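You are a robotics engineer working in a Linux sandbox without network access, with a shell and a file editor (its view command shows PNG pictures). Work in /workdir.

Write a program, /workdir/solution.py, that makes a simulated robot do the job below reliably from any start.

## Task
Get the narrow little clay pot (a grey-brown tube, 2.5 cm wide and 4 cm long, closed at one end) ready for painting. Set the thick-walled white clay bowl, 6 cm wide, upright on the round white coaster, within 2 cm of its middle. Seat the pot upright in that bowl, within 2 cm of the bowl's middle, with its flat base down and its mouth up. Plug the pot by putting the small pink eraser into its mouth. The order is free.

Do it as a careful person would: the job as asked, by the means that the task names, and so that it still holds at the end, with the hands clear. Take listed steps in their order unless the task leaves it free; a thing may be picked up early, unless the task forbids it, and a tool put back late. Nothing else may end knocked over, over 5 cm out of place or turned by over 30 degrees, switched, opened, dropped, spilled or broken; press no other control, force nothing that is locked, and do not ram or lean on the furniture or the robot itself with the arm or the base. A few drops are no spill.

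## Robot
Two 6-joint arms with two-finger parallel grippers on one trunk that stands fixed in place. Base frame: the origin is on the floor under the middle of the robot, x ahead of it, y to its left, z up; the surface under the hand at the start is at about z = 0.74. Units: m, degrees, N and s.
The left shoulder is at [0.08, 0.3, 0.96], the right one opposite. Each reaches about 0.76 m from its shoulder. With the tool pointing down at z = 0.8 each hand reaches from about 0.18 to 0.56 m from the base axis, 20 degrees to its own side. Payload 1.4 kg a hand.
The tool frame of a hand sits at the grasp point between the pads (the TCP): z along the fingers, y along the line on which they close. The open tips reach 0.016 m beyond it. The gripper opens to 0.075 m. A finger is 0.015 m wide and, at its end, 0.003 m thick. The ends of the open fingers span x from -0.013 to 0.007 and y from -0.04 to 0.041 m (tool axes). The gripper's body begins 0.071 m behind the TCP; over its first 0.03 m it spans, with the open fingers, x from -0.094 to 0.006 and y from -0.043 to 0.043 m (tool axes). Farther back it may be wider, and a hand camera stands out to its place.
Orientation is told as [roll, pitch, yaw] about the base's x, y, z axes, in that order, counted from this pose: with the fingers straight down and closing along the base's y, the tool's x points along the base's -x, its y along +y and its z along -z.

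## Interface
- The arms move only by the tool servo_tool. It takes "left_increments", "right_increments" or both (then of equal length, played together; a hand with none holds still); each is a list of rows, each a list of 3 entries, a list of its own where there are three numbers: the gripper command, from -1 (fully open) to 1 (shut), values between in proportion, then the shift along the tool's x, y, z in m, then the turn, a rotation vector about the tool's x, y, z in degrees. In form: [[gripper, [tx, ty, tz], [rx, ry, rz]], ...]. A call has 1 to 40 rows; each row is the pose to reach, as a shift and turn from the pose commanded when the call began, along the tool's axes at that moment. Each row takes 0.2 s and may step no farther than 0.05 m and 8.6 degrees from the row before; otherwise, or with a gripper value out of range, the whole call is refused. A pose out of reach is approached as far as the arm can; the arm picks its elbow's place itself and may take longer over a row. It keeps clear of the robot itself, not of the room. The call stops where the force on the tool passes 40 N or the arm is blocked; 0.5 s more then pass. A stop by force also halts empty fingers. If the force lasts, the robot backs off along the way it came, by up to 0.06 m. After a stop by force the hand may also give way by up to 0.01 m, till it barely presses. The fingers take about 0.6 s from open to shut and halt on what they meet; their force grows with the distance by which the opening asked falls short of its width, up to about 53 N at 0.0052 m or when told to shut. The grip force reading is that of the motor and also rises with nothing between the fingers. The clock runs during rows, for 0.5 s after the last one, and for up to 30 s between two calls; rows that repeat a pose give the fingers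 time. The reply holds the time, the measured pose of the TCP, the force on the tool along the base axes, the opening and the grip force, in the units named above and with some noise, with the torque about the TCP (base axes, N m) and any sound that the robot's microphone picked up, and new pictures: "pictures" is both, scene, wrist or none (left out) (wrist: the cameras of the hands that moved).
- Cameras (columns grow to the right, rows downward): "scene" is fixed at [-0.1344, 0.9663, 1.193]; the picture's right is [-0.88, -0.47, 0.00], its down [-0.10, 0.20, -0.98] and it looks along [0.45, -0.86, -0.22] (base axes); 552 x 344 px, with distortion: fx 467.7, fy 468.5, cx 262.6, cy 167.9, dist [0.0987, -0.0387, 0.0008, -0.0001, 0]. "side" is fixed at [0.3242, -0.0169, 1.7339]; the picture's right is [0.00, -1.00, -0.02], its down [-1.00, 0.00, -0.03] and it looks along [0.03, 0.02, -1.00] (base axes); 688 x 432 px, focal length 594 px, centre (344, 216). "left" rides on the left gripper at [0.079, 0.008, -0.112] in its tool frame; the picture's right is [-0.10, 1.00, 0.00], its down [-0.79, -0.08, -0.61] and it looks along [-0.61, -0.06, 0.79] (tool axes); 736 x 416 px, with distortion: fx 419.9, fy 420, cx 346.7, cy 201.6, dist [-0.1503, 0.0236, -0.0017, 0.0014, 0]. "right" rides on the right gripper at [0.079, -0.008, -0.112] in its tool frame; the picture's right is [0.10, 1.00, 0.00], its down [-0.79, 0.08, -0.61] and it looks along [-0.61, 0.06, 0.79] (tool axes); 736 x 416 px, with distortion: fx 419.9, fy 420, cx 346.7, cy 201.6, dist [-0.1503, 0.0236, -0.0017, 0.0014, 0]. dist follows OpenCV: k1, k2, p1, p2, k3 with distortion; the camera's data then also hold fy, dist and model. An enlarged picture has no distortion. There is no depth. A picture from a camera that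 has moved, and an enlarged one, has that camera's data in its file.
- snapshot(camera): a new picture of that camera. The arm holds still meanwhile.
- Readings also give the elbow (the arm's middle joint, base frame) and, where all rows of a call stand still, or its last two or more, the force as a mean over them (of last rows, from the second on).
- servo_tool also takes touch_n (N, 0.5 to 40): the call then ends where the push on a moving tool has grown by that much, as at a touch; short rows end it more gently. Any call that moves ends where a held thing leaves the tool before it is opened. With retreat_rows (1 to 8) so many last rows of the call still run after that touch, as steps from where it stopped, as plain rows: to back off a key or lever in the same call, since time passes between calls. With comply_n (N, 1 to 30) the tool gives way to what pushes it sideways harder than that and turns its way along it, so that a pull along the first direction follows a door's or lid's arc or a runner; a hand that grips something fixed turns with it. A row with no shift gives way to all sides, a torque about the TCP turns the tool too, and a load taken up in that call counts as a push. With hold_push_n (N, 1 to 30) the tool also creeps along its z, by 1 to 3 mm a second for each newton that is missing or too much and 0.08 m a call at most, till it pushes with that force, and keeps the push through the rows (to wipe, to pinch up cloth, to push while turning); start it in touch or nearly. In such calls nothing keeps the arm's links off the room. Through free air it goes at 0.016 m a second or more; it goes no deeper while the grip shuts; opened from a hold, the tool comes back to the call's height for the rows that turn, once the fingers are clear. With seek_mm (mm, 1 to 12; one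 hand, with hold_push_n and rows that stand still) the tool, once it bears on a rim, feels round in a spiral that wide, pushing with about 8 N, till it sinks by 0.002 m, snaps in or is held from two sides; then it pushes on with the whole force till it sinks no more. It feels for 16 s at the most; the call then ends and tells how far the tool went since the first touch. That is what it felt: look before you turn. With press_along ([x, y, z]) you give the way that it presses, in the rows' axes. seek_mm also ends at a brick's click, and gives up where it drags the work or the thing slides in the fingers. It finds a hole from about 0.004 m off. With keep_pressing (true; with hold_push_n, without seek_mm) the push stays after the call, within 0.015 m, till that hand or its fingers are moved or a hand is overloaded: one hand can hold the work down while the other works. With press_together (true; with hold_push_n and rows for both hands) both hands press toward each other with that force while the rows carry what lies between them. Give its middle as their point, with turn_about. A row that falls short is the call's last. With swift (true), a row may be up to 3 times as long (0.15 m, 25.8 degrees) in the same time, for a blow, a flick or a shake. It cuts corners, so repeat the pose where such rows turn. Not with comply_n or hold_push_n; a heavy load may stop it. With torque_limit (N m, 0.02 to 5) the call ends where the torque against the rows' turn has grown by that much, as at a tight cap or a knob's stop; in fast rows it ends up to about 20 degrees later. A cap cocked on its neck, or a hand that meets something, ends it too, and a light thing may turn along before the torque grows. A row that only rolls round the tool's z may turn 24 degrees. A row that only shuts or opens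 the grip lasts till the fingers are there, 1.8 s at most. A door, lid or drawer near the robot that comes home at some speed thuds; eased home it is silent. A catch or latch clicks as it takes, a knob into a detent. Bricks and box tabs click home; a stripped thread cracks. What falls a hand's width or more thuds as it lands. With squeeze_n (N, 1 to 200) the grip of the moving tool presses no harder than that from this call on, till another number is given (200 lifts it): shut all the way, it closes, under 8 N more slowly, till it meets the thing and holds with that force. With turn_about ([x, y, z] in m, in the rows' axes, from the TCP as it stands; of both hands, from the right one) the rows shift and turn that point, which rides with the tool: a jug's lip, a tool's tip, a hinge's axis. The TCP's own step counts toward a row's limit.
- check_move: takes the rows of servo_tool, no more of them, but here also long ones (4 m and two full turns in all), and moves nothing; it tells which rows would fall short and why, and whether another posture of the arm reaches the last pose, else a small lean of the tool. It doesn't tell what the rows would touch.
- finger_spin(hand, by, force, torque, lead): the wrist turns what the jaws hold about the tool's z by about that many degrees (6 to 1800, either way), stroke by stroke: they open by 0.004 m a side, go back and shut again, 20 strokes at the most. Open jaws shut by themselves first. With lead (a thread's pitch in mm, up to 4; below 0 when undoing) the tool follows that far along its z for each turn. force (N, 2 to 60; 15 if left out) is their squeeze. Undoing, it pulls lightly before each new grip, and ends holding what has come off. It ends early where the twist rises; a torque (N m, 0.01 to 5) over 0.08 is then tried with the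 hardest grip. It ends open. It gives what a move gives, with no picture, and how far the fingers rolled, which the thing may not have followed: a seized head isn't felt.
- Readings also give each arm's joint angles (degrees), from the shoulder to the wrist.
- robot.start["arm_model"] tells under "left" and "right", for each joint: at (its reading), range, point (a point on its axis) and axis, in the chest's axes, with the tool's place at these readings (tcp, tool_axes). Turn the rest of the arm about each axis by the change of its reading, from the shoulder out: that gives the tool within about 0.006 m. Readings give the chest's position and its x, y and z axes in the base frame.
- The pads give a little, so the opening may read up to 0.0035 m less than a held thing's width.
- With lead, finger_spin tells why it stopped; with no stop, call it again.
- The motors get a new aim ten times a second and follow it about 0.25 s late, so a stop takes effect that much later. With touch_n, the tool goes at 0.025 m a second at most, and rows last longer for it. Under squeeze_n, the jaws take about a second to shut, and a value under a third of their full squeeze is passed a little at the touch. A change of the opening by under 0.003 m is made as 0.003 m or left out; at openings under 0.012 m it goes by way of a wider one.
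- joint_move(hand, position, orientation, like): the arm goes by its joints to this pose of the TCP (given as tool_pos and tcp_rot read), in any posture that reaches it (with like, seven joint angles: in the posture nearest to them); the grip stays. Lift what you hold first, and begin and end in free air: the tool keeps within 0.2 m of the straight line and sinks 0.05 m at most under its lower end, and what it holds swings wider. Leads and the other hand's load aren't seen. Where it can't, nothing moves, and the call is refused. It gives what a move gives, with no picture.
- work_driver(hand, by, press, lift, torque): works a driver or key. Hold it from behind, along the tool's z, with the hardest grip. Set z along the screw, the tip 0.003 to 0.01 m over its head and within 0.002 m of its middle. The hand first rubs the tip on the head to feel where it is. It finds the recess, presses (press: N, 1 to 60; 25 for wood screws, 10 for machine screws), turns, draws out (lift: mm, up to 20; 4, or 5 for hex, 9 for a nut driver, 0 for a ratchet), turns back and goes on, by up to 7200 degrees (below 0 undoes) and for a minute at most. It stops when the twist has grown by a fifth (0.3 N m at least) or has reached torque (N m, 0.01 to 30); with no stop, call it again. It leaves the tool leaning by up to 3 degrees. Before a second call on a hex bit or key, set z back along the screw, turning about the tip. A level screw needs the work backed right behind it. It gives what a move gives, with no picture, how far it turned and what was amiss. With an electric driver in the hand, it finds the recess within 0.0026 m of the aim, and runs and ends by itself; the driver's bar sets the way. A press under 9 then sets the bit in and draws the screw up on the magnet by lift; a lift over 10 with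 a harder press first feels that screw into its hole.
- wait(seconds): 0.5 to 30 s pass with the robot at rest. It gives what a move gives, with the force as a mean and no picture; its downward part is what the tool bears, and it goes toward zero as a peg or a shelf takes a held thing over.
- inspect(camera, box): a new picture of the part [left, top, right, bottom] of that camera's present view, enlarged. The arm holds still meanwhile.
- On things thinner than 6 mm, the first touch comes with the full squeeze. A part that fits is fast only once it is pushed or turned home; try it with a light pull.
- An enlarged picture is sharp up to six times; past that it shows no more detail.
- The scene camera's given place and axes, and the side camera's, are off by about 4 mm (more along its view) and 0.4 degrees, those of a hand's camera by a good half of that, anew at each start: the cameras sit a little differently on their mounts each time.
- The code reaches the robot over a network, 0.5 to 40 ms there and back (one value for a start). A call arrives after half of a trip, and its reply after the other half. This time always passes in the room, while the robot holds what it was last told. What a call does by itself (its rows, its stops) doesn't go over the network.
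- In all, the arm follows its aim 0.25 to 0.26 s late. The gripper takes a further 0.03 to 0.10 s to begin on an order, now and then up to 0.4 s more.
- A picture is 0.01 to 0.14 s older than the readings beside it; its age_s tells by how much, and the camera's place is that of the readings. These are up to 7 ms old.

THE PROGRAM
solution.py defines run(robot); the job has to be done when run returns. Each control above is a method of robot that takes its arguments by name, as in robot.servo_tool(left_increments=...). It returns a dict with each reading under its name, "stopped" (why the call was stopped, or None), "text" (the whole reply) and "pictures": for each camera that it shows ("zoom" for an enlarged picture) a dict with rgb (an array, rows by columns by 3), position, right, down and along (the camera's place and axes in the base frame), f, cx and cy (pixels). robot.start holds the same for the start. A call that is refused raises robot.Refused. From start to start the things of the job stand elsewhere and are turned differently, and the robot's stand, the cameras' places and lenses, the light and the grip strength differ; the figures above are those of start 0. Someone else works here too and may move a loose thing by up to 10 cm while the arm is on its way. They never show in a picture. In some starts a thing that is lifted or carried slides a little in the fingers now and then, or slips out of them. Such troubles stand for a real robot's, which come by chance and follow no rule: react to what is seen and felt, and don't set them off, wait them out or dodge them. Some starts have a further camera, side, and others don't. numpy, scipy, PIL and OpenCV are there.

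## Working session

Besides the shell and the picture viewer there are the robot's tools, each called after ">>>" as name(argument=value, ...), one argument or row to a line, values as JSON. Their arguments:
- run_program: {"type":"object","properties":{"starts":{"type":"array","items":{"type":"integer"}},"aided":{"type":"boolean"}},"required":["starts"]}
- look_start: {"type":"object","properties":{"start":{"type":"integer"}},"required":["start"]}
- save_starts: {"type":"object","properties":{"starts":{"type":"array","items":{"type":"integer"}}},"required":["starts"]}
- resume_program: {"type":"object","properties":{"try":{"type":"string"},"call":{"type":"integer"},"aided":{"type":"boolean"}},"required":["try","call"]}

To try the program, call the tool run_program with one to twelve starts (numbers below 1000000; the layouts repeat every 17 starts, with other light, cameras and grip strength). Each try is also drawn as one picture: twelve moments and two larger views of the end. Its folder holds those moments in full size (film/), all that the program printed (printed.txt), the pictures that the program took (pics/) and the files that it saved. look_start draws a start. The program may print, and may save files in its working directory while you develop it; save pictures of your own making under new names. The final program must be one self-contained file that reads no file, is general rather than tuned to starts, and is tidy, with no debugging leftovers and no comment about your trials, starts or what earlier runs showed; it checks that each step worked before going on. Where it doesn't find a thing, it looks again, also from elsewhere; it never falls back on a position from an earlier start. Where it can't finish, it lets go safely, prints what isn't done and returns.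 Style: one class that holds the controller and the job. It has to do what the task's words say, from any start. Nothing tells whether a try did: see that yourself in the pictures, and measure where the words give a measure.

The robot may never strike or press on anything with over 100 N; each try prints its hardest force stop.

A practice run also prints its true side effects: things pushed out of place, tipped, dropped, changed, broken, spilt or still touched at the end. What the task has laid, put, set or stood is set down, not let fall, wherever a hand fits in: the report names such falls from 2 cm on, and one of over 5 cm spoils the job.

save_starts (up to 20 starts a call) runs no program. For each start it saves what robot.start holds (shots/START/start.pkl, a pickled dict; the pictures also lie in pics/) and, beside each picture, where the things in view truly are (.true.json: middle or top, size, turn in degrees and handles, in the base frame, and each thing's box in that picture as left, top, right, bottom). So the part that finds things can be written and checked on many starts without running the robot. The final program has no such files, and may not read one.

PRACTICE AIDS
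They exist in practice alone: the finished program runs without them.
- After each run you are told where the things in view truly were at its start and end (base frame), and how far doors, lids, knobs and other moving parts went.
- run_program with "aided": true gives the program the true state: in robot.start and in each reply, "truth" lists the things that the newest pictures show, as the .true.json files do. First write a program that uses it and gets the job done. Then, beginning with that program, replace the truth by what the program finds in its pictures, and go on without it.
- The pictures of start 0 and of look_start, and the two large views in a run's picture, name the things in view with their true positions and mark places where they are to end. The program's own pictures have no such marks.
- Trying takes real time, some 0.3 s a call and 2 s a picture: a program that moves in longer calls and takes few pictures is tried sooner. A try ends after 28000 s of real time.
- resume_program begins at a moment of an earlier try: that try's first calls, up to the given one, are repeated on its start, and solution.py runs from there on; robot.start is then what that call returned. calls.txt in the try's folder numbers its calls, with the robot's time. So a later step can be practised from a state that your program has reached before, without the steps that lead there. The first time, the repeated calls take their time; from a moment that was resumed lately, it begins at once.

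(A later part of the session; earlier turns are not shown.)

```bash
cd /workdir; cat src/f_move.py
```

```text
    # ------------------------------------------------------------ moving

    def note(self, reply):
        if "left_tool_pos" in reply:
            self.reading = reply
        return reply

    def way(self, hand, start, end, swerve):
        """Joint angles along a line between poses as read, turning as the joints would.

        The middle of the line lies so far to its left."""
        arm, share = self.arms[hand], np.linspace(0, 1, 25)[:, None]
        first, last = inverse(arm, *start)[0], inverse(arm, *end)[0]
        R = forward(arm, first + share * (last - first))[1]
        line = end[0] - start[0]
        p = start[0] + share * line + swerve * np.sin(np.pi * share) ** 0.7 * unit(np.cross(UP, line))
        return np.clip(inverse(arm, p, R, LEAST_BEND)[0], *arm.limits.T)

    def drive(self, paths, step, rests=1):
        """Take the arms along joint paths, at so many metres a row.

        A joint sticks until its aim leads it by its play, so the aims lead by that much."""
        aims, senses, lengths = {}, {}, []
        for hand, q in paths.items():
            arm = self.arms[hand]
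            senses[hand] = np.clip(np.gradient(q, axis=0) * len(q) / STILL, -1, 1)
            led = np.clip(q + arm.bias + senses[hand] * PLAY, *arm.limits.T)
            aims[hand] = np.vstack([arm.aim, led])
            p, R = forward(arm, aims[hand])[:2]
            lengths += [np.linalg.norm(np.diff(p, axis=0), axis=1) / step,
                        np.linalg.norm(np.diff(R, axis=0), axis=(1, 2)) / np.radians(8)]
        along = np.r_[0, np.cumsum(np.max(lengths, axis=0) + 1e-6)]
        marks = np.linspace(0, along[-1], int(along[-1]) + 2)[1:]
        for part in np.array_split(marks, len(marks) // 34 + 1):
            rows = {hand + "_increments": self.rows(hand, interp1d(along, aims[hand], axis=0)(
                np.r_[part, [part[-1]] * rests])) for hand in paths}
            reply = self.note(self.robot.servo_tool(**rows, pictures="none"))
            trouble = reply["stopped"] or "out of reach" * ("out of reach" in reply["text"])
            for hand in paths if trouble else []:
                self.arms[hand].aim, self.arms[hand].doubt = self.joints(hand), np.full(6, 5.0)
            self.check_hold()
            require(not trouble, f"a move fell short: {trouble}")
        for hand, q in paths.items():
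            self.learn_friction(self.arms[hand], q[-1] - q[0], q[-1] - self.joints(hand), senses[hand][-1])

    @staticmethod
    def learn_friction(arm, asked, lack, senses):
        """Joints that stayed stuck get more lead for a while; the others tell where the aims truly are."""
        moved = np.abs(senses) == 1
        stuck = moved & (senses * lack > 0.6 * np.abs(asked))
        gain = (moved & ~stuck) * arm.doubt / (arm.doubt + 1)
        arm.aim = arm.aim - gain * (lack + arm.bias - SAG)
        arm.doubt = (1 - gain) * arm.doubt + 0.002
        boost = senses * np.minimum(0.4 * np.abs(lack) + STILL, 5 * STILL)
        arm.bias = np.where(stuck, arm.bias + boost, SAG + 0.7 * (arm.bias - SAG))

    def rows(self, hand, aims):
        """Rows of servo_tool for a series of joint aims, the last of which is kept in mind."""
        arm = self.arms[hand]
        (here, axes), (p, R) = forward(arm, arm.aim)[:2], forward(arm, aims)[:2]
        arm.aim = aims[-1]
        return [[self.grips[hand], shift.tolist(), turning.tolist()] for shift, turning
                in zip((p - here) @ axes, np.degrees(rotation_vector(axes.T @ R)))]

    def glide(self, goals, step=0.03, rests=1, swerve=0.0):
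        """Move the hands to true poses."""
        self.drive({hand: self.way(hand, read_tool(self.reading, hand), self.as_read(hand, *goal), swerve)
                    for hand, goal in goals.items()}, step, rests)

    def nudge(self, hand, p, R, step=0.01):
        """A short move to a true pose, by only those joints that help more than they jitter."""
        q, (here, axes) = self.joints(hand), self.tool(hand)
        require(np.linalg.norm(p - here) < 0.03, f"the {hand} hand did not get near its goal")
        wanted = CARE * np.r_[p - here, rotation_vector(R @ axes.T)]
        effects = CARE[:, None] * jacobian(self.arms[hand], q) * JOINT_CHOICES[:, None]
        moves = np.linalg.pinv(effects) @ wanted
        costs = ((apply(effects, moves) - wanted) ** 2).sum(1) + 0.7 * ((effects * JITTER) ** 2).sum((1, 2))
        self.drive({hand: np.linspace(q, q + moves[costs.argmin()], 2)}, step, rests=0)

    def settle(self, hand, p, R, tolerance=0.001, step=0.01):
        """Move to a true pose nearby, and correct until the readings are within a tolerance of it."""
        if np.linalg.norm(p - self.tool(hand)[0]) > 0.012:
            self.glide({hand: (p, R)}, step, rests=0)
        for leeway in np.linspace(1, 2, 6):
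            here, axes = self.tool(hand)
            if np.linalg.norm(CARE * np.r_[p - here, rotation_vector(R @ axes.T)]) < leeway * tolerance:
                break
            self.nudge(hand, p, R, step)

    def relax(self, hand):
        """Put the aims in the middle of the joints' play, where the arm holds still."""
        self.drive({hand: np.array([self.joints(hand)] * 2)}, 0.02, rests=0)

    def check_hold(self):
        if self.held is not None and self.opening(self.held.hand) < self.held.width - 0.006:
            name, self.held = self.held.name, None
            raise RuntimeError(f"the {name} slipped from the fingers")

    def set_fingers(self, hand, opening, **options):
        self.relax(hand)
        self.grips[hand] = float(np.clip(1 - 2 * opening / FULL_OPENING, -1, 1))
        rows = [[self.grips[hand], [0, 0, 0], [0, 0, 0]]] * 3
        self.note(self.robot.servo_tool(**{hand + "_increments": rows}, pictures="none", **options))

    def sink(self, hand, p, R, way_up, depth):
        """Go down a line, to at most a depth past a true pose, until something bears the hand.

        Returns how far it stays short of that pose."""
        height, stalls = (self.tool(hand)[0] - p) @ way_up, 0
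        while height > 0.001 - depth and stalls < (3 if height > 0.0015 else 1):
            self.nudge(hand, p + max(height - 0.003, -depth) * way_up, R, 0.006)
            before, height = height, (self.tool(hand)[0] - p) @ way_up
            stalls += before - height < 0.0008
        self.arms[hand].bias = SAG
        return height

    def raise_hand(self, hand, rise, step=0.01):
        p, R = self.tool(hand)
        self.glide({hand: (p + rise * UP, R)}, step)

    def arm_points(self, hand, p, R):
        """Points on a hand and along its forearm, at true poses of the tool."""
        arm = self.arms[hand]
        joints = forward(arm, inverse(arm, p, R)[0])[2]
        forearm = np.linspace(joints[..., 2, :], joints[..., 3, :], 20, axis=-2)
        return np.concatenate([p[..., None, :] + hand_points(self.opening(hand))[0] @ np.swapaxes(R, -1, -2),
                               forearm], -2)

    def obstacles(self, hand):
        """The relief, with the other arm as a tall block, and with wherever a lost thing may be."""
        points = self.arm_points(self.other(hand), *self.tool(self.other(hand)))
        block = np.zeros(self.clutter.shape)
        np.maximum.at(block, cell_index(points), points[:, 2] - TABLE + 0.1)
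        relief = np.maximum(self.relief(), widen(block, 0.016))
        for name in self.lost & set(self.things):
            relief = np.maximum(relief, widen(heights_of(name, self.things[name]), 0.1))
        return relief

    def crossing(self, hand, p, R):
        """The ends and the swerve of the lowest way across to a true pose that clears all.

        A load goes round a thing rather than over it, so that it has not far to fall; but it does
        not swerve toward the table's front edge, nor to the end of the arm's reach."""
        clear = clearance(self.obstacles(hand))
        points, margins = hand_points(self.opening(hand))
        start, axes = self.tool(hand)
        heights = np.arange(min(start[2], p[2]), max(start[2], p[2], 0.99) + 0.01, 0.005)
        routes = [(height, 0.0) for height in heights[::2]]
        if self.holds(hand):
            load = hull_points(self.held.name, self.held.grip)
            points, margins = np.vstack([points, load]), np.r_[margins, np.full(len(load), LOAD_MARGIN)]
            routes = [(height, swerve) for height in heights for swerve in SWERVES]
        best, best_gap = None, -np.inf
        for height, swerve in sorted(routes, key=lambda route: route[0] + 0.4 * abs(route[1])):
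            first, last = (np.r_[place[:2], max(place[2], height)] for place in (start, p))
            q = self.way(hand, self.as_read(hand, first, axes), self.as_read(hand, last, R), swerve)
            read = forward(self.arms[hand], q)[:2]
            places, turns = self.as_true(hand, *read)
            if swerve and (places[:, 0].min() < min(start[0], p[0]) - 0.01
                           or inverse(self.arms[hand], *read)[1].min() < 1):
                continue
            gap = (clear(places[:, None] + points @ np.swapaxes(turns, 1, 2)) - margins).min()
            if gap > WIDE_BERTH:
                return first, last, swerve
            if gap > best_gap + 0.002:
                best, best_gap = (first, last, swerve), gap
        return best

    def travel(self, hand, p, R):
        """Bring a hand to a true pose: up, across and down."""
        start, axes = self.tool(hand)
        first, last, swerve = self.crossing(hand, p, R)
        step = 0.02 if self.holds(hand) else 0.03
        if first[2] > start[2]:
            self.glide({hand: (first, axes)}, step)
        self.glide({hand: (last, R)}, step, swerve=swerve)
        if last[2] > p[2]:
            self.glide({hand: (p, R)}, step)

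    def park(self, hand):
        goal = np.array([0.33, 0.34 if hand == "left" else -0.34, 0.98])
        if np.linalg.norm(self.tool(hand)[0] - goal) > 0.03:
            self.travel(hand, goal, DOWN)

    # ------------------------------------------------------------ planning

    def room(self, hand, p, R):
        """Degrees to the nearest joint limit at true poses."""
        room = inverse(self.arms[hand], p, R)[1]
        near = room > -8
        room[near] = inverse(self.arms[hand], *self.as_read(hand, p[near], R[near]))[1]
        return room

    def rate(self, hand, name, p, R, clear):
        """How well the hand can take or leave a thing at these poses: 1 with ease, under 0 not."""
        score = np.full(p.shape[:-1], -1.0)
        good = (R[..., 2, 2] < -0.3) & (np.abs(R[..., 2, 1]) < 0.3)
        score[good] = np.minimum(self.room(hand, p[good], R[good]),
                                 self.room(hand, p[good] + HOVER * UP, R[good]) + 2) / 10
        good = score > 0.2
        score[~good] = -1
        points, margins = hand_points(gaping(name))
        tips = hand_points(2 * radius_of(name) + 0.004)[0]
        tips = tips[tips[:, 2] > 0.005]
        points, margins = np.vstack([points, tips]), np.r_[margins, np.zeros(len(tips))]
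        gaps = (clear(p[good][:, None] + points @ np.swapaxes(R[good], 1, 2)) - margins).min(1)
        reach, R = score[good], R[good]
        forward_way = unit((p[good] - self.arms[hand].points[0]) * [1, 1, 0])
        awkward = np.linalg.norm(R[:, :, 1] - np.cross(UP, forward_way), axis=1)
        score[good] = (np.minimum(reach, gaps / 0.008).clip(-1, 1) + 0.06 * reach.clip(0, 2) + 4 * gaps
                       - 0.05 * awkward - 0.4 * np.abs(R[:, 2, 1]) - 0.3 * (1 + R[:, 2, 2])
                       - 0.3 * R[:, 2, 0].clip(0))
        for place, axes in self.failed_grasps:
            alike = (np.einsum("kij,ij->k", R, axes) - 2.7).clip(0) / 0.3
            score[good] -= 0.1 * alike * (np.linalg.norm(p[good] - place, axis=1) < 0.03)
        return score

    def clearance_for(self, name, coming=0):
        """Clearance from all but a thing. The fingers may come close to the rim that it goes into."""
        relief = self.relief(name)
        if name == "eraser":
            relief = np.maximum(self.relief(name, "pot"), heights_of("pot", self.things["pot"]) - 0.006)
        if name == "bowl":
            relief = self.relief(name, "coaster")
        return clearance(np.maximum(relief, coming))

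    def stops(self, name, start):
        """Poses on the table in which a thing may be left for a while, each with a cost."""
        axes = [UP] + [turn(UP, a)[:, 0] for a in np.radians(np.arange(0, 360, 30))
                       if name in LONG and not is_upright(start)]
        taken = [(middle(other, pose), extent(other) + 0.1 * (other in self.lost))
                 for other, pose in self.things.items() if other != name] + [(p, 0.03) for p in self.shunned]
        stops = []
        for spot, cost in self.spots:
            gap = min(apart(spot, place[:2]) - size for place, size in taken) - extent(name)
            cost = (0.1 + 0.05 * cost + 8 * max(0.035 - gap, 0) * (name != "eraser")
                    + 0.2 * apart(spot, start.p[:2]) + 0.2 * apart(spot, self.things["coaster"].p[:2]))
            stops += [(resting(name, spot, axis), cost) for axis in axes if gap > 0.012]
        return stops

    def plan(self, name, goal, direct=True, coming=0):
        """The first carry of the best way to bring a thing to its goal, by way of the table if need be.

        The relief that is coming will be in the way by the time of the last carry."""
        grips, start = nominal_grips(name), self.things[name]
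        now, later = self.clearance_for(name), self.clearance_for(name, coming)

        def ratings(pose, clear):
            return np.array([self.rate(hand, name, *tool_poses(grips, pose), clear).max(-1) for hand in HANDS])

        def chain(first, rest):
            return np.minimum(first, rest) + 0.08 * rest.clip(0)

        taking, ending = ratings(start, now), ratings(goal, later)
        ending[:, 1:] = -1
        value = chain(ratings(start, later), ending) - 9 * (not direct or not is_upright(start, 45))
        options = [(value.max(), value, goal)]
        stops = self.stops(name, start)
        if value.max() < 0.77 and stops:
            stops, costs = zip(*stops)
            upright = np.array([is_upright(stop) for stop in stops])[:, None, None, None]
            again = np.array([ratings(stop, later) for stop in stops])
            askew = [np.roll(again, steps, -1) - 0.12 * abs(steps) for steps in range(-2, 3)]
            leaving = np.where(upright & (name in LONG), np.max(askew, axis=0), again)
            onward = np.where(upright, np.minimum(again, ending), -9)
            for carries in range(1, 4):
                arriving = np.minimum(leaving, onward.max((1, 2, 3), keepdims=True))
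                arriving -= np.reshape(costs, upright.shape)
                options += [(value.max() - 0.15 * carries, value, stop)
                            for value, stop in zip(chain(taking, arriving), stops)]
                onward = np.minimum(again, arriving.max(0))
        _, value, place = max(options, key=lambda option: option[0])
        require(value.max() > -0.75, f"no way was found to take the {name}")
        hand, *which = np.unravel_index((value + 0.02 * taking).argmax(), value.shape)
        grip = make_pose(grips.p[tuple(which)], grips.axis[tuple(which)])
        p, R = tool_poses(grip, start)
        return Record(name=name, hand=HANDS[hand], grip=grip, value=value.max(),
                      R=R[self.rate(HANDS[hand], name, p, R, now).argmax()],
                      stop=None if place is goal else place)

    def outlook(self, hand, target, beside=None):
        """A pose from which a hand's camera sees a place well, and across another line of sight."""
        shoulder = self.arms[hand].points[0]
        bearing = np.degrees(np.arctan2(*(target - shoulder)[1::-1]))
        yaw, pitch, distance = (a.ravel() for a in np.meshgrid(
            np.arange(-70, 71, 10), np.arange(-10, 46, 5), np.arange(0.19, 0.45, 0.025)))
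        R = tool_axes(bearing + yaw, pitch)
        eyes = target - distance[:, None] * (R @ SIGHT)
        p = eyes - R @ CAMERA
        good = self.room(hand, p, R) > 4
        p, R, eyes, distance = p[good], R[good], eyes[good], distance[good]
        points, margins = hand_points(self.opening(hand))
        gaps = (clearance(self.obstacles(hand))(p[:, None] + points @ np.swapaxes(R, 1, 2)) - margins).min(1)
        marks = target + box_corners((-0.008, -0.008, -0.004), (0.008, 0.008, 0.004))
        parts = [faces(corners) for corners in self.hand_corners(self.other(hand))]
        seen = (over_relief(eyes[:, None], marks, self.clutter)
                & ~blocked(parts, eyes[:, None], marks, 0.0)).mean(1)
        sight = unit(target - eyes)
        worker = KDTree(self.arm_points(self.other(hand), *self.tool(self.other(hand))))
        elbow_room = worker.query(self.arm_points(hand, p, R)[:, ::4], distance_upper_bound=0.2)[0].min(1)
        score = 2 * seen - 1.5 * distance - 9 * (gaps < WIDE_BERTH) - 9 * (elbow_room < ARMS_APART)
        if beside is None:
            score -= sight[:, 2]
        else:
            across = np.abs(np.cross(unit(sight * [1, 1, 0]), unit(beside * [1, 1, 0]))[:, 2])
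            score += np.minimum(across, 0.85) - 2 * np.abs(sight[:, 2] + 0.5)
        if not len(score) or score.max() < -4:
            return None
        return p[score.argmax()], R[score.argmax()]
```

```bash
cd /workdir; cat src/g_job.py
```

```text
    # ------------------------------------------------------------ carrying

    def pick(self, plan):
        """Take a thing as planned, and lift it."""
        name, hand = plan.name, plan.hand

        def grasp_pose():
            pose = self.things[name]
            axes = turn_onto(plan.R @ plan.grip.axis, pose.axis) @ plan.R
            return pose.p - axes @ plan.grip.p, axes

        self.park(self.other(hand))
        self.set_fingers(hand, gaping(name))
        p, R = grasp_pose()
        self.failed_grasps.append((p, R))
        self.travel(hand, p + HOVER * UP, R)
        for rise in (HOVER, 0.018, 0):
            for _ in range(3):
                self.settle(hand, p + rise * UP, R, 0.0012 + 0.1 * rise)
                view, = self.look([hand], middle(name, self.things[name]))
                spread = loose(0.002, 0.0005 if view.located else 0.0015, 0.7, 4)
                require(self.refit(name, [view], spread, may_hide=True), f"the {name} was not where it had been")
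                p, R = grasp_pose()
                miss = np.abs(p + rise * UP - self.tool(hand)[0]).max()
                if miss < 0.002 + 0.1 * rise:
                    break
            require(miss < 0.005 + 0.1 * rise, f"the fingers did not get to the {name}")
        self.set_fingers(hand, 0, squeeze_n=SQUEEZE)
        require(abs(self.opening(hand) - 2 * radius_of(name) + 0.002) < 0.006, f"the {name} was missed")
        self.failed_grasps, self.last_seen[name] = [], self.things.pop(name)
        grip = in_tool(self.last_seen[name], *self.tool(hand))
        centre, axis = middle(name, grip) * [1, 0, 1], unit(grip.axis * [1, 0, 1])
        self.held = Record(name=name, hand=hand, width=self.opening(hand), plan=plan, tries=0,
                           grip=make_pose(centre - axis * height_of(name) / 2, axis))
        self.raise_hand(hand, 0.02)

    def measure_held(self, own, observer=None):
        """The true pose of the held thing, which may have slid in the fingers; None if unseen."""
        name, hand = self.held.name, self.held.hand
        p, R = self.tool(hand)
        views = [own] + [observer] * (observer is not None and own.located)
        sliding = block_diag(R, R) @ np.diag([0.002, 0.0007, 0.002, 0.02, 0.09 if name in LONG else 0.03, 0.02])
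        relief, expected = self.relief(), self.held_pose()
        fit = fit_thing(name, expected, views, sliding, relief)
        if fit.share < FOUND[name] + 0.15:
            pads = p + R @ [PAD_MIDDLE, 0, 0.009]
            for swing in turn(R[:, 1], np.radians([0, -18, 18])):
                for drop in (0.0, 0.005):
                    guess = make_pose(pads + swing @ (expected.p - pads) - drop * UP, swing @ expected.axis)
                    other = fit_thing(name, guess, views, sliding, relief)
                    fit = other if other.share > fit.share + 0.05 else fit
        if fit.share < FOUND[name]:
            return None
        self.held.grip = in_tool(fit.pose, p, R)
        if observer is not None and not own.located:
            seen = fit_thing(name, fit.pose, [observer], loose(0.003, 0.003, 1.5), relief)
            if seen.share > FOUND[name] and seen.count > 15:
                return seen.pose
        return fit.pose

    def free_length(self):
        """How much of the held thing, from its base, is clear of the fingers."""
        corners = np.vstack(hand_parts(self.opening(self.held.hand))[:6])
        return ((corners[corners[:, 2] > 0] - self.held.grip.p) @ self.held.grip.axis).min()

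    def leaving(self, place, support, clear):
        """The best pose of the tool for having the held thing at a place, with its score."""
        name, hand, grip = self.held.name, self.held.hand, self.held.grip
        may_tilt = support is None and name in LONG and is_upright(place)
        tilts = np.radians([0, -5, 5, -10, 10, -14, 14] if may_tilt else [0, -3, 3])
        grips = Record(p=grip.p + 0 * tilts[:, None], axis=turn([0, 1, 0], tilts) @ grip.axis)
        p, R = tool_poses(grips, place)
        score = self.rate(hand, name, p, R, clear) - 1.4 * np.abs(tilts)[:, None]
        score += 0.01 * np.einsum("...ij,ij->...", R, self.tool(hand)[1])
        best = np.unravel_index(score.argmax(), score.shape)
        return Record(place=place, support=support, p=p[best], R=R[best], score=score[best])

    def is_ready_for(self, name):
        """Whether the held thing can go onto its support now."""
        if self.lost:
            return False
        if name == "eraser":
            return is_standing(self.things["pot"]) and LEAST_ENTRY + 0.001 < self.free_length() < 0.0155
        return name == "bowl" or self.is_seated("bowl", "coaster")

    def destination(self):
        """Where the held thing goes: as planned if that still works, else to the handiest free place."""
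        name, plan = self.held.name, self.held.plan
        clear = self.clearance_for(name)
        way = None
        if plan.stop is None and self.held.tries < 3 and self.is_ready_for(name):
            way = self.leaving(self.seat(SUPPORTS[name]), SUPPORTS[name], clear)
        elif plan.stop is not None and self.held.tries == 0:
            way = self.leaving(plan.stop, None, clear)
        if way is not None and way.score > min(plan.value, 0.4) - 0.3:
            return way
        ways = [(self.leaving(stop, None, clear), cost + 0.3 * (not is_upright(stop)))
                for stop, cost in self.stops(name, self.held_pose())]
        require(ways, f"no free place was found for the {name}")
        way, _ = max(ways, key=lambda option: option[0].score - option[1])
        require(way.score > -0.35, f"no place in reach was found for the {name}")
        return way

    def line_up(self, place, support, target):
        """Bring the held thing, as both cameras see it, just over its place.

        Returns the pose of the tool, and of the thing, for when it is down."""
        name, hand = self.held.name, self.held.hand
        near, gap = ENTRY[support] + 0.004, ENTRY[support] + 0.022
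        for leeway in np.linspace(0.7, 2.7, 9).clip(1):
            own, observer = self.look([hand, self.other(hand)], target)
            pose = self.measure_held(own, observer)
            require(pose is not None or support is None, f"the {name} could not be made out in the fingers")
            pose = pose or self.held_pose()
            if support is None:
                low = pose.p[2] - hull_points(name, pose)[:, 2].min()
                down, way_up = make_pose(np.r_[place.p[:2], TABLE + low], pose.axis), UP
            else:
                spread = loose(0.002, 0.0007, 1.5 if support == "pot" else 0.5)
                require(self.refit(support, [own] * own.located + [observer], spread),
                        f"the {support} was not where it had been")
                down = self.seat(support)
                way_up = down.axis
            p, R = self.tool(hand)
            askew = degrees_between(pose.axis, down.axis) > (1 if gap > near else 2.5)
            turning = turn_onto(pose.axis, down.axis) if askew else np.eye(3)
            p, R = down.p + turning @ (p - pose.p), turning @ R
            height = (pose.p - down.p) @ way_up
            aside = apart(pose.p, down.p + height * way_up)
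            if aside < leeway * AIM[support] and height < near + 0.003:
                return p, R, down
            if aside < 0.006 or support is None:
                gap = near
            self.settle(hand, p + gap * way_up, R, min(0.7 * AIM[support], 0.002), 0.006)
        raise RuntimeError(f"the {name} could not be lined up with its place")

    def lower(self, way, target):
        """Lower the held thing until its place bears it. Returns its pose there."""
        p, R, down = self.line_up(way.place, way.support, target)
        short = self.sink(self.held.hand, p, R, down.axis if way.support else UP, 0.0005)
        if short > (0.004 if self.held.name in LONG else 0.009):
            self.shunned += [down.p] * (way.support is None)
            raise RuntimeError(f"something was in the way of the {self.held.name}")
        return down

    def insert(self, target):
        """Bring the eraser into the pot's mouth, lifting it off again whenever it catches on the rim."""
        hand, self.pressed = self.held.hand, False
        for _ in range(6):
            p, R, down = self.line_up(None, "pot", target)
            free = self.free_length()
            require(free > LEAST_ENTRY, "the eraser is held too low to go into the pot")
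            entry = ENTRY["pot"] - self.sink(hand, p, R, down.axis, free - ENTRY["pot"] - 0.0005)
            if entry > min(LEAST_ENTRY, free - 0.002):
                return down
            self.settle(hand, p + (ENTRY["pot"] + 0.005) * down.axis, R, 0.0015)
        raise RuntimeError("the eraser kept catching on the rim of the pot")

    def put(self):
        """Set the held thing down, on its support or on the table, and see how it rests."""
        name, hand = self.held.name, self.held.hand
        self.park(self.other(hand))
        self.measure_held(*self.look([hand], middle(name, self.held_pose())))
        way = self.destination()
        self.held.tries += 1
        self.travel(hand, way.p + (ENTRY[way.support] + 0.022) * UP, way.R)
        target = way.place.p + (ENTRY[way.support] + 0.007) * UP
        outlook = self.outlook(self.other(hand), target, way.R @ SIGHT)
        if outlook is not None:
            self.travel(self.other(hand), *outlook)
        down = self.insert(target) if way.support == "pot" else self.lower(way, target)
        self.things[name] = make_pose(down.p, UP if way.support is None and is_upright(down) else down.axis)
        self.let_go()
        self.verify(name, way.support)

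    def let_go(self):
        name, hand = self.held.name, self.held.hand
        self.held = None
        self.set_fingers(hand, gaping(name))
        self.raise_hand(hand, HOVER)

    def verify(self, name, support):
        """See that a thing rests where it was left, and what is under it too."""
        name = "pot" if support == "pot" else name
        pose = self.things[name]
        views = self.look(HANDS, middle(name, pose))
        guesses = [pose] + tilted(pose, 11, 6) if support == "bowl" else []
        require(self.refit(name, views, loose(0.002, 0.002, 4, 5), guesses), f"the {name} did not stay in place")
        for under in {"coaster": ["coaster"], "bowl": ["bowl", "coaster"]}.get(support, []):
            require(self.refit(under, views, loose(0.002, 0.001, 0.5)), f"the {under} did not stay in place")
        if support == "pot" or name == "plugged pot":
            self.check_plug(views)
            require(not self.missing(), "the eraser did not stay in the pot")
        if support == "bowl":
            pot = self.things[self.pot]
            level = pot.p + LEVEL_OFFSET * unit(pot.axis * [1, 1, 0])
            self.level_offset = (level - self.things["bowl"].p) * [1, 1, 0] - 0.0004 * UP
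            self.seatings += 1

    def press_plug(self):
        """Push the eraser deeper into the pot with the tips of the shut fingers."""
        plan = self.plan("eraser", self.things["eraser"])
        pot, hand, R = self.things["pot"], plan.hand, plan.R
        tips = np.array(FINGER_PARTS[0]) * [1, 0, 1] @ R.T
        p = on_axis(pot, FLUSH - 0.004) - tips[(tips @ pot.axis).argmin()]
        self.park(self.other(hand))
        self.travel(hand, p + HOVER * pot.axis, R)
        require(self.refit("pot", self.look([hand], on_axis(pot, 0.03)), loose(0.002, 0.0005, 0.5)),
                "the pot was not where it had been")
        p += self.things["pot"].p - pot.p
        self.set_fingers(hand, 0)
        self.settle(hand, p + 0.016 * pot.axis, R)
        self.sink(hand, p, R, pot.axis, 0)
        self.pressed = True
        self.raise_hand(hand, HOVER)
        self.set_fingers(hand, FULL_OPENING)
        self.verify("eraser", "pot")

    # ------------------------------------------------------------ the job

    def seat(self, support):
        """The pose in which the next thing belongs on a support."""
        pose = self.things[support]
        if support == "pot":
            return make_pose(on_axis(pose, height_of("pot") - ENTRY["pot"]), pose.axis)
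        return make_pose(on_axis(pose, floor_of(support)) + self.level_offset * (support == "bowl"))

    def is_seated(self, name, support):
        if name not in self.things or support not in self.things:
            return False
        pose, seat = self.things[name], self.seat(support)
        if name == "eraser":
            return apart(pose.p, seat.p) < 0.003 and pose.p[2] < seat.p[2] + 0.006 and is_upright(pose, 15)
        return (apart(pose.p, self.things[support].p) < 0.012 and abs(pose.p[2] - seat.p[2]) < 0.005
                and is_upright(pose, np.clip(5 + self.seatings, 6.5, 13)))

    def undone(self):
        steps = {"the pot is not plugged with the eraser": self.pot == "plugged pot",
                 "the bowl is not on the coaster": self.is_seated("bowl", "coaster"),
                 "the pot is not upright in the bowl": self.is_seated(self.pot, "bowl")}
        return [step for step, done in steps.items() if not done]

    def next_carry(self):
        """The pot is stood on the table and plugged there, where it is steady; then comes the stack."""
        pot, bowl = self.things[self.pot], self.seat("coaster")
        bowl_set = self.is_seated("bowl", "coaster")
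        if self.pot == "plugged pot" and bowl_set:
            return self.plan(self.pot, self.seat("bowl"))
        standing = is_standing(pot)
        bowl = self.things["bowl"] if bowl_set else bowl
        if self.pot == "pot" or not standing:
            plan = self.plan(self.pot, make_pose(on_axis(bowl, floor_of("bowl"))), standing, heights_of("bowl", bowl))
            if plan.stop is not None:
                return plan
        name = "eraser" if self.pot == "pot" else "bowl"
        return self.plan(name, self.seat(SUPPORTS[name]))

    def withdraw(self):
        """After a trouble, open the hands that hold nothing and lift both clear."""
        for hand in HANDS:
            if self.holds(hand):
                if clearance(self.relief())(hull_points(self.held.name, self.held_pose())).min() < 0.02:
                    self.raise_hand(hand, 0.02)
            elif self.tool(hand)[0][2] < TABLE + 0.12:
                if self.grips[hand] == 1:
                    self.set_fingers(hand, min(self.opening(hand) + 0.015, FULL_OPENING))
                self.raise_hand(hand, HOVER)

    def set_down(self):
        """Put what is held back where it was taken, or else on the handiest free place, and let go."""
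        name, hand = self.held.name, self.held.hand
        clear = self.clearance_for(name)
        way = self.leaving(self.last_seen[name], None, clear)
        if way.score < 0:
            ways = [self.leaving(stop, None, clear) for stop, _ in self.stops(name, self.held_pose())]
            way = max([way] + ways, key=lambda way: way.score)
        self.travel(hand, way.p + 0.025 * UP, way.R)
        self.settle(hand, way.p + 0.012 * UP, way.R, 0.002)
        self.sink(hand, way.p, way.R, UP, 0.002)
        self.let_go()

    def work(self):
        """Find the things and do what is left of the job. What is held is put down first."""
        self.withdraw()
        for _ in range(MOST_STEPS):
            if self.held is not None:
                self.put()
            elif not self.surveyed:
                self.survey()
            elif not self.undone():
                return
            elif self.is_seated("eraser", "pot") and not self.pressed:
                self.press_plug()
            else:
                self.pick(self.next_carry())

    def attempt(self, step, *arguments):
        try:
            step(*arguments)
        except (RuntimeError, ValueError, LookupError, cv2.error, self.robot.Refused) as trouble:
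            print("Trouble:", trouble)
            self.surveyed = False
            return False
        return True

    def run(self):
        for _ in range(MOST_TROUBLES):
            if self.attempt(self.work):
                break
        if self.held is not None and not self.attempt(self.set_down) and self.held is not None:
            self.attempt(self.let_go)
        for hand in HANDS:
            self.attempt(self.park, hand)
        print("Not done: " + "; ".join(self.undone()) if self.undone() else "Done.")


def run(robot):
    PotJob(robot).run()
```

```bash
cd /workdir; ls runs/032_start56 | head -30; cat dev/footer.py | head -150; sed -n 1,72p src/d_head.py
```

```text
calls.txt
cmd.pkl
film
film.png
fits.pkl
fits0.jpg
fits1.jpg
fits2.jpg
log.txt
pics
printed.txt
relief0.png
relief1.png
solution.py
state0.pkl
state1.pkl


# ======== development logging
import pickle as _pk, time as _tm, traceback as _tb
np.set_printoptions(precision=1, suppress=True, linewidth=200)
_LOG = open('log.txt', 'w'); _print = print
def print(*a, **k):
    _print(*a, **k, file=_LOG, flush=True)
    if str(a[0])[:1] not in ' SP': _print(*a, **k)
_D = Record(ims=[], job=None, quiet=False, truth={}, log=[], dumps=0, cmd=[])
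_N = {'round clay coaster': 'coaster', 'clay pinch bowl': 'bowl', 'tall clay pot': 'pot', 'pink eraser': 'eraser'}
def _draw(view, name, pose, relief, text):
    pts, n, k = outline(name, pose, view); px = project(view, pts)[0]; seen = in_sight(view, pts, relief)
    c = project(view, middle(name, pose)); r = (radius_of(name) * 1.1 + height_of(name) * .4 + .008) * view.f / c[1]; S = 240
    s = S / 2 / r; M = np.array([[s, 0, S / 2 - s * c[0][0]], [0, s, S / 2 - s * c[0][1]]])
    im = cv2.warpAffine(view.rgb, M, (S, S), flags=cv2.INTER_LINEAR); im = np.uint8(np.clip(im * (220 / max(np.percentile(im, 98), 1)), 0, 255))
    for p, kk, ss in zip(np.clip(px @ M[:, :2].T + M[:, 2], -999, 999), k, seen):
        cv2.circle(im, (int(p[0] * 16), int(p[1] * 16)), 12, [(0, 255, 0), (0, 255, 255), (255, 255, 0)][int(kk)] if ss else (255, 0, 0), -1, cv2.LINE_AA, 4)
    cv2.putText(im, text, (2, 13), 0, .45, (0, 0, 0), 3); cv2.putText(im, text, (2, 13), 0, .45, (255, 255, 255), 1)
    return im
_fit = fit_thing
def fit_thing(name, pose, views, spread, relief, *a, **k):
    f = _fit(name, pose, views, spread, relief, *a, **k)
    if _D.quiet: _D.cands.append(f)
    else:
        n = len(_D.ims)
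        print('    fit#%d %s share %.2f n %d moved' % (n, name, f.share, f.count), (middle(name, f.pose) - middle(name, pose)) * 1e3,
              'turned %.1f tilt %.1f base' % (degrees_between(f.pose.axis, pose.axis), degrees_between(f.pose.axis, UP)), (f.pose.p - [0, 0, TABLE]) * 1e3)
        for v in views[:2]: _D.ims.append(_draw(v, name, f.pose, relief, '%d %s %.2f' % (n, v.hand[0], f.share)))
        if len(views) < 3:
            slim = [Record(**{**{q: w for q, w in vars(v).items() if q not in ('free', 'modes', 'grey')}, 'rgb': cv2.imencode('.jpg', v.rgb, [cv2.IMWRITE_JPEG_QUALITY, 97])[1], 'valid': cv2.imencode('.png', v.valid)[1]}) for v in views]
            _D.log.append((n, name, pose, slim, spread, cv2.imencode('.png', np.uint8(np.clip(relief * 1000, 0, 255)))[1], f, dict(_D.truth)))
    return f
def _wrap(name, before=None, after=None):
    old = getattr(PotJob, name)
    def new(self, *a, **k):
        s = before(self, *a, **k) if before else None
        try: r = old(self, *a, **k)
        except RuntimeError:
            if name == 'survey': after(self, None, s)
            if name == 'glide': after(self, False, s, *a)
            raise
        if after: after(self, r, s, *a, **k)
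        return r
    setattr(PotJob, name, new)
def _sb(J, *a): _D.quiet = True
def _sa(J, r, s, *a):
    _D.quiet = False
    print('SURVEY', {k: (middle(k, v) * 1e3, v.axis) if not is_upright(v) else middle(k, v) * 1e3 for k, v in J.things.items()}, 'seats', {h: v * 1e3 for h, v in J.seats.items()})
    im = cv2.applyColorMap(np.clip(J.relief() / .05 * 200 + 30, 0, 255).astype(np.uint8), cv2.COLORMAP_TURBO)[::-1, ::-1]
    cv2.imwrite('relief%d.png' % _D.dumps, im)
    _pk.dump({**{k: v for k, v in vars(J).items() if k not in ('robot', 'views', 'reading')}, 'reading': {k: v for k, v in J.reading.items() if k != 'pictures'}}, open('state%d.pkl' % _D.dumps, 'wb')); _D.dumps += 1
_wrap('survey', _sb, _sa)
def _ga(J, r, s, goals, *a, **k):
    if _D.quiet and r is None: return
    for h, (p, R) in goals.items():
        q, Q = J.tool(h); print('  glide', h[0], 'to', (p - [0, 0, TABLE]) * 1e3, 'by', (p - s[h]) * 1e3, 'miss', (q - p) * 1e3, '%.1f' % np.degrees(np.linalg.norm(rotation_vector(Q @ R.T))), 'F', np.array(J.reading[h + '_wrist_force']), 'w %.1f' % (J.opening(h) * 1e3), J.reading.get('stopped') or '', '' if r is None else 'FALSE')
_wrap('glide', lambda J, goals, *a, **k: {h: J.tool(h)[0] for h in goals}, _ga)
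def _news():
    n = {k: (t['centre'], t['tilt']) for k, t in _D.truth.items() if _D.last.get(k) != (t['centre'], t['tilt'])}; _D.last.update(n); return n or ''
def _la(J, V, s, hands, *a):
    out = []
    for v, (p0, R0) in zip(V, s):
        p, R = J.tool(v.hand); out += [v.hand[0] + ('' if v.located else ' UNLOCATED'), (p - p0) * 1e3, '%.1f' % np.degrees(np.linalg.norm(rotation_vector(R @ R0.T)))]
    print('   look', *out, _news())
_D.last = {}
_wrap('look', lambda J, hands, *a: [J.tool(h) for h in hands], _la)
def _ea(J, r, s, h, p, R, *a):
    if len(_D.cmd) == s[1]: return
    q, Q = J.tool(h); print('  settle', h[0], 'by', (p - s[0]) * 1e3, 'miss', (q - p) * 1e3, '%.1f' % np.degrees(np.linalg.norm(rotation_vector(Q @ R.T))), 'calls', len(_D.cmd) - s[1])
_wrap('settle', lambda J, h, *a: (J.tool(h)[0], len(_D.cmd)), _ea)
def _kb(J, h, p, *a): _D.trace = []; return p
def _ka(J, r, s, *a): print('  sink', None if r is None else '%.1f' % (r * 1e3), *[(t - s) * 1e3 for t in _D.trace]); _D.trace = []
_D.trace = []
_wrap('sink', _kb, _ka)
_wrap('nudge', None, lambda J, r, s, h, *a: _D.trace.append(J.tool(h)[0]))
def _pa(J, r, s, *a):
    print('PLAN', r.name, r.hand, 'lean %.0f' % np.degrees(np.arctan2(-r.grip.axis[0], -r.grip.axis[2])), 'z', np.round(r.R[:, 2], 2).tolist(), '->', 'seat' if r.stop is None else (middle(r.name, r.stop) * 1e3, r.stop.axis), 'v %.2f' % r.value, 't %.0f' % J.reading['clock'])
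_wrap('next_carry', None, _pa)
_wrap('set_fingers', None, lambda J, r, s, h, o, **k: print('  fingers', h[0], '%.1f -> %.1f' % (o * 1e3, J.opening(h) * 1e3), 'force', J.reading[h + '_gripper_force'], J.reading.get('stopped') or ''))
_wrap('pick', None, lambda J, r, s, *a: print(' PICKED'))
def _ua(J, r, s, *a):
    if J.pot in J.things and J.things[J.pot].p[2] > TABLE + .01 and J.last_name == J.pot: print(' SEAT used', s * 1e3, 'base', (J.things[J.pot].p - J.things['bowl'].p) * 1e3, 'lean', np.degrees(J.things[J.pot].axis[:2]), 'true tilt', _D.truth.get('pot', {}).get('tilt'), 'bowl yaw', _D.truth.get('bowl', {}).get('yaw'))
    else: print(' PUT')
def _ub(J): J.last_name = J.held.name; return J.level_offset
_wrap('put', _ub, _ua)
_wrap('outlook', None, lambda J, r, s, *a: print('  outlook', r and (r[0] * 1e3, r[1][:, 2])))
_wrap('press_plug', lambda J: print('PRESS'))
_wrap('destination', None, lambda J, r, s: print('  dest', r.support, r.place.p * 1e3, 'score %.2f' % r.score, 'z', np.round(r.R[:, 2], 2).tolist(), 'free %.1f' % (J.free_length() * 1e3)))
def _fb(J, *a): _D.cands = []
def _fa(J, r, s, name, *a):
    C = sorted(zip(_D.cands, _D.costs), key=lambda c: c[1] - c[0].share)
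    print('   find', name, r, *['| %.2f-%.2f n%d %s t%.0f' % (f.share, c, f.count, np.int32(middle(name, f.pose) * 1e3), degrees_between(f.pose.axis, UP)) for k, (f, c) in enumerate(C) if all(np.linalg.norm(f.pose.p - g.pose.p) > .005 for g, _ in C[:k])][:3])
_D.cands = []
_wrap('find', _fb, _fa)
_wrap('guesses', None, lambda J, r, s, *a: setattr(_D, 'costs', [g[2] for g in r]))
_pt = plug_top
def plug_top(*a):
    r = _pt(*a); print('   plug top', r and round(r * 1e3, 1)); return r
class _Robot:
    def __init__(s, r): s.r = r; s.start = r.start; s.Refused = r.Refused
    def __getattr__(s, n):
        def call(**k):
            r = getattr(s.r, n)(**k)
            for t in r.get('truth') or []:
                if t['name'] in _N: _D.truth[_N[t['name']]] = t
            _D.cmd.append((n, k, {q: w for q, w in r.items() if q not in ('pictures', 'truth')}))
            for line in r['text'].split('\n'):
                if 'heard' in line.lower(): print('  SOUND', line[:200])
                if 'leant' in line or 'out of reach' in line: print('! ' + line[:150])
            return r
        return call
_run = run
def run(robot):
    t0 = _tm.time()
    try: _run(_Robot(robot))
    except Exception: print(_tb.format_exc())
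    import resource; print("time %.0f cpu %.0f mem %d" % (_tm.time() - t0, _tm.process_time(), resource.getrusage(resource.RUSAGE_SELF).ru_maxrss // 1024))
    for k in range(0, len(_D.ims), 48):
        ims = _D.ims[k:k + 48]; ims += [ims[0] * 0] * (-len(ims) % 8)
        cv2.imwrite('fits%d.jpg' % (k // 48), np.vstack([np.hstack(ims[i:i + 8]) for i in range(0, len(ims), 8)])[..., ::-1])
    _pk.dump(_D.log, open('fits.pkl', 'wb')); _pk.dump(_D.cmd, open('cmd.pkl', 'wb'))


# ---------------------------------------------------------------- grips

def gaping(name):
    """The opening with which the fingers go round a thing."""
    return min(2 * radius_of(name) + 0.015, FULL_OPENING)


def nominal_grips(name):
    """Poses of a thing in the tool's axes, in arrays by grasp and by lean of the fingers."""
    heights, depths = np.array(GRASPS[name]).T[:, :, None, None]
    axis = np.stack([-np.sin(LEANS), 0 * LEANS, -np.cos(LEANS)], -1) + 0 * heights
    return Record(p=[PAD_MIDDLE, 0, 0] + depths * UP - heights * axis, axis=axis)


def tool_poses(grip, pose):
    """For each spin about the thing's axis, the tool's pose that has the thing at a pose."""
    across = unit([0, 1, 0] - grip.axis * grip.axis[..., 1:2])
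    back = np.stack([np.cross(across, grip.axis), across, grip.axis], -2)
    R = frame(pose.axis) @ turn(UP, SPINS) @ back[..., None, :, :]
    return pose.p - apply(R, grip.p[..., None, :]), R


def in_tool(pose, p, R):
    return make_pose((pose.p - p) @ R, pose.axis @ R)


def in_base(grip, p, R):
    return make_pose(p + R @ grip.p, R @ grip.axis)


def is_upright(pose, degrees=25):
    return degrees_between(pose.axis, UP) < degrees


def is_standing(pose):
    return abs(pose.p[2] - TABLE) < 0.004 and is_upright(pose, 8)


def apart(a, b):
    return np.linalg.norm((a - b)[:2])


class PotJob:
    """The controller of both arms, and the job. A step that goes wrong raises RuntimeError."""

    def __init__(self, robot):
        self.robot = robot
        self.reading = robot.start
        self.arms = {hand: make_arm(robot.start, hand) for hand in HANDS}
        self.views, self.errors = [], {}
        self.seat_fits = {hand: [] for hand in HANDS}
        self.seats = {hand: np.zeros(3) for hand in HANDS}  # fingers, from where the camera expects them
        self.grips = {hand: -1.0 for hand in HANDS}
        self.clutter = np.full(cell_centres().shape[:2], TALL)  # relief without the job's things
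        self.spots, self.shunned = [], []  # places on the table for setting things down, and failed ones
        self.things = {}  # name: pose, for the things that stand or lie somewhere
        self.last_seen = {}
        self.lost = set()  # things that were not where they had been
        self.needed = dict(CONFIRMED)  # eased for a thing that keeps getting lost
        self.failed_grasps = []  # poses of the tool, since a thing was last taken
        self.surveyed = False  # whether all has gone as expected since the last survey
        self.held = None
        self.pot = "pot"  # or "plugged pot"
        self.pressed = False  # whether the eraser was pushed into the pot
        self.level_offset = np.zeros(3)  # from the bowl's middle to where its floor is level
        self.seatings = 0  # of the pot in the bowl; each allows it a little more tilt

    @staticmethod
    def other(hand):
        return HANDS[hand == "left"]
```

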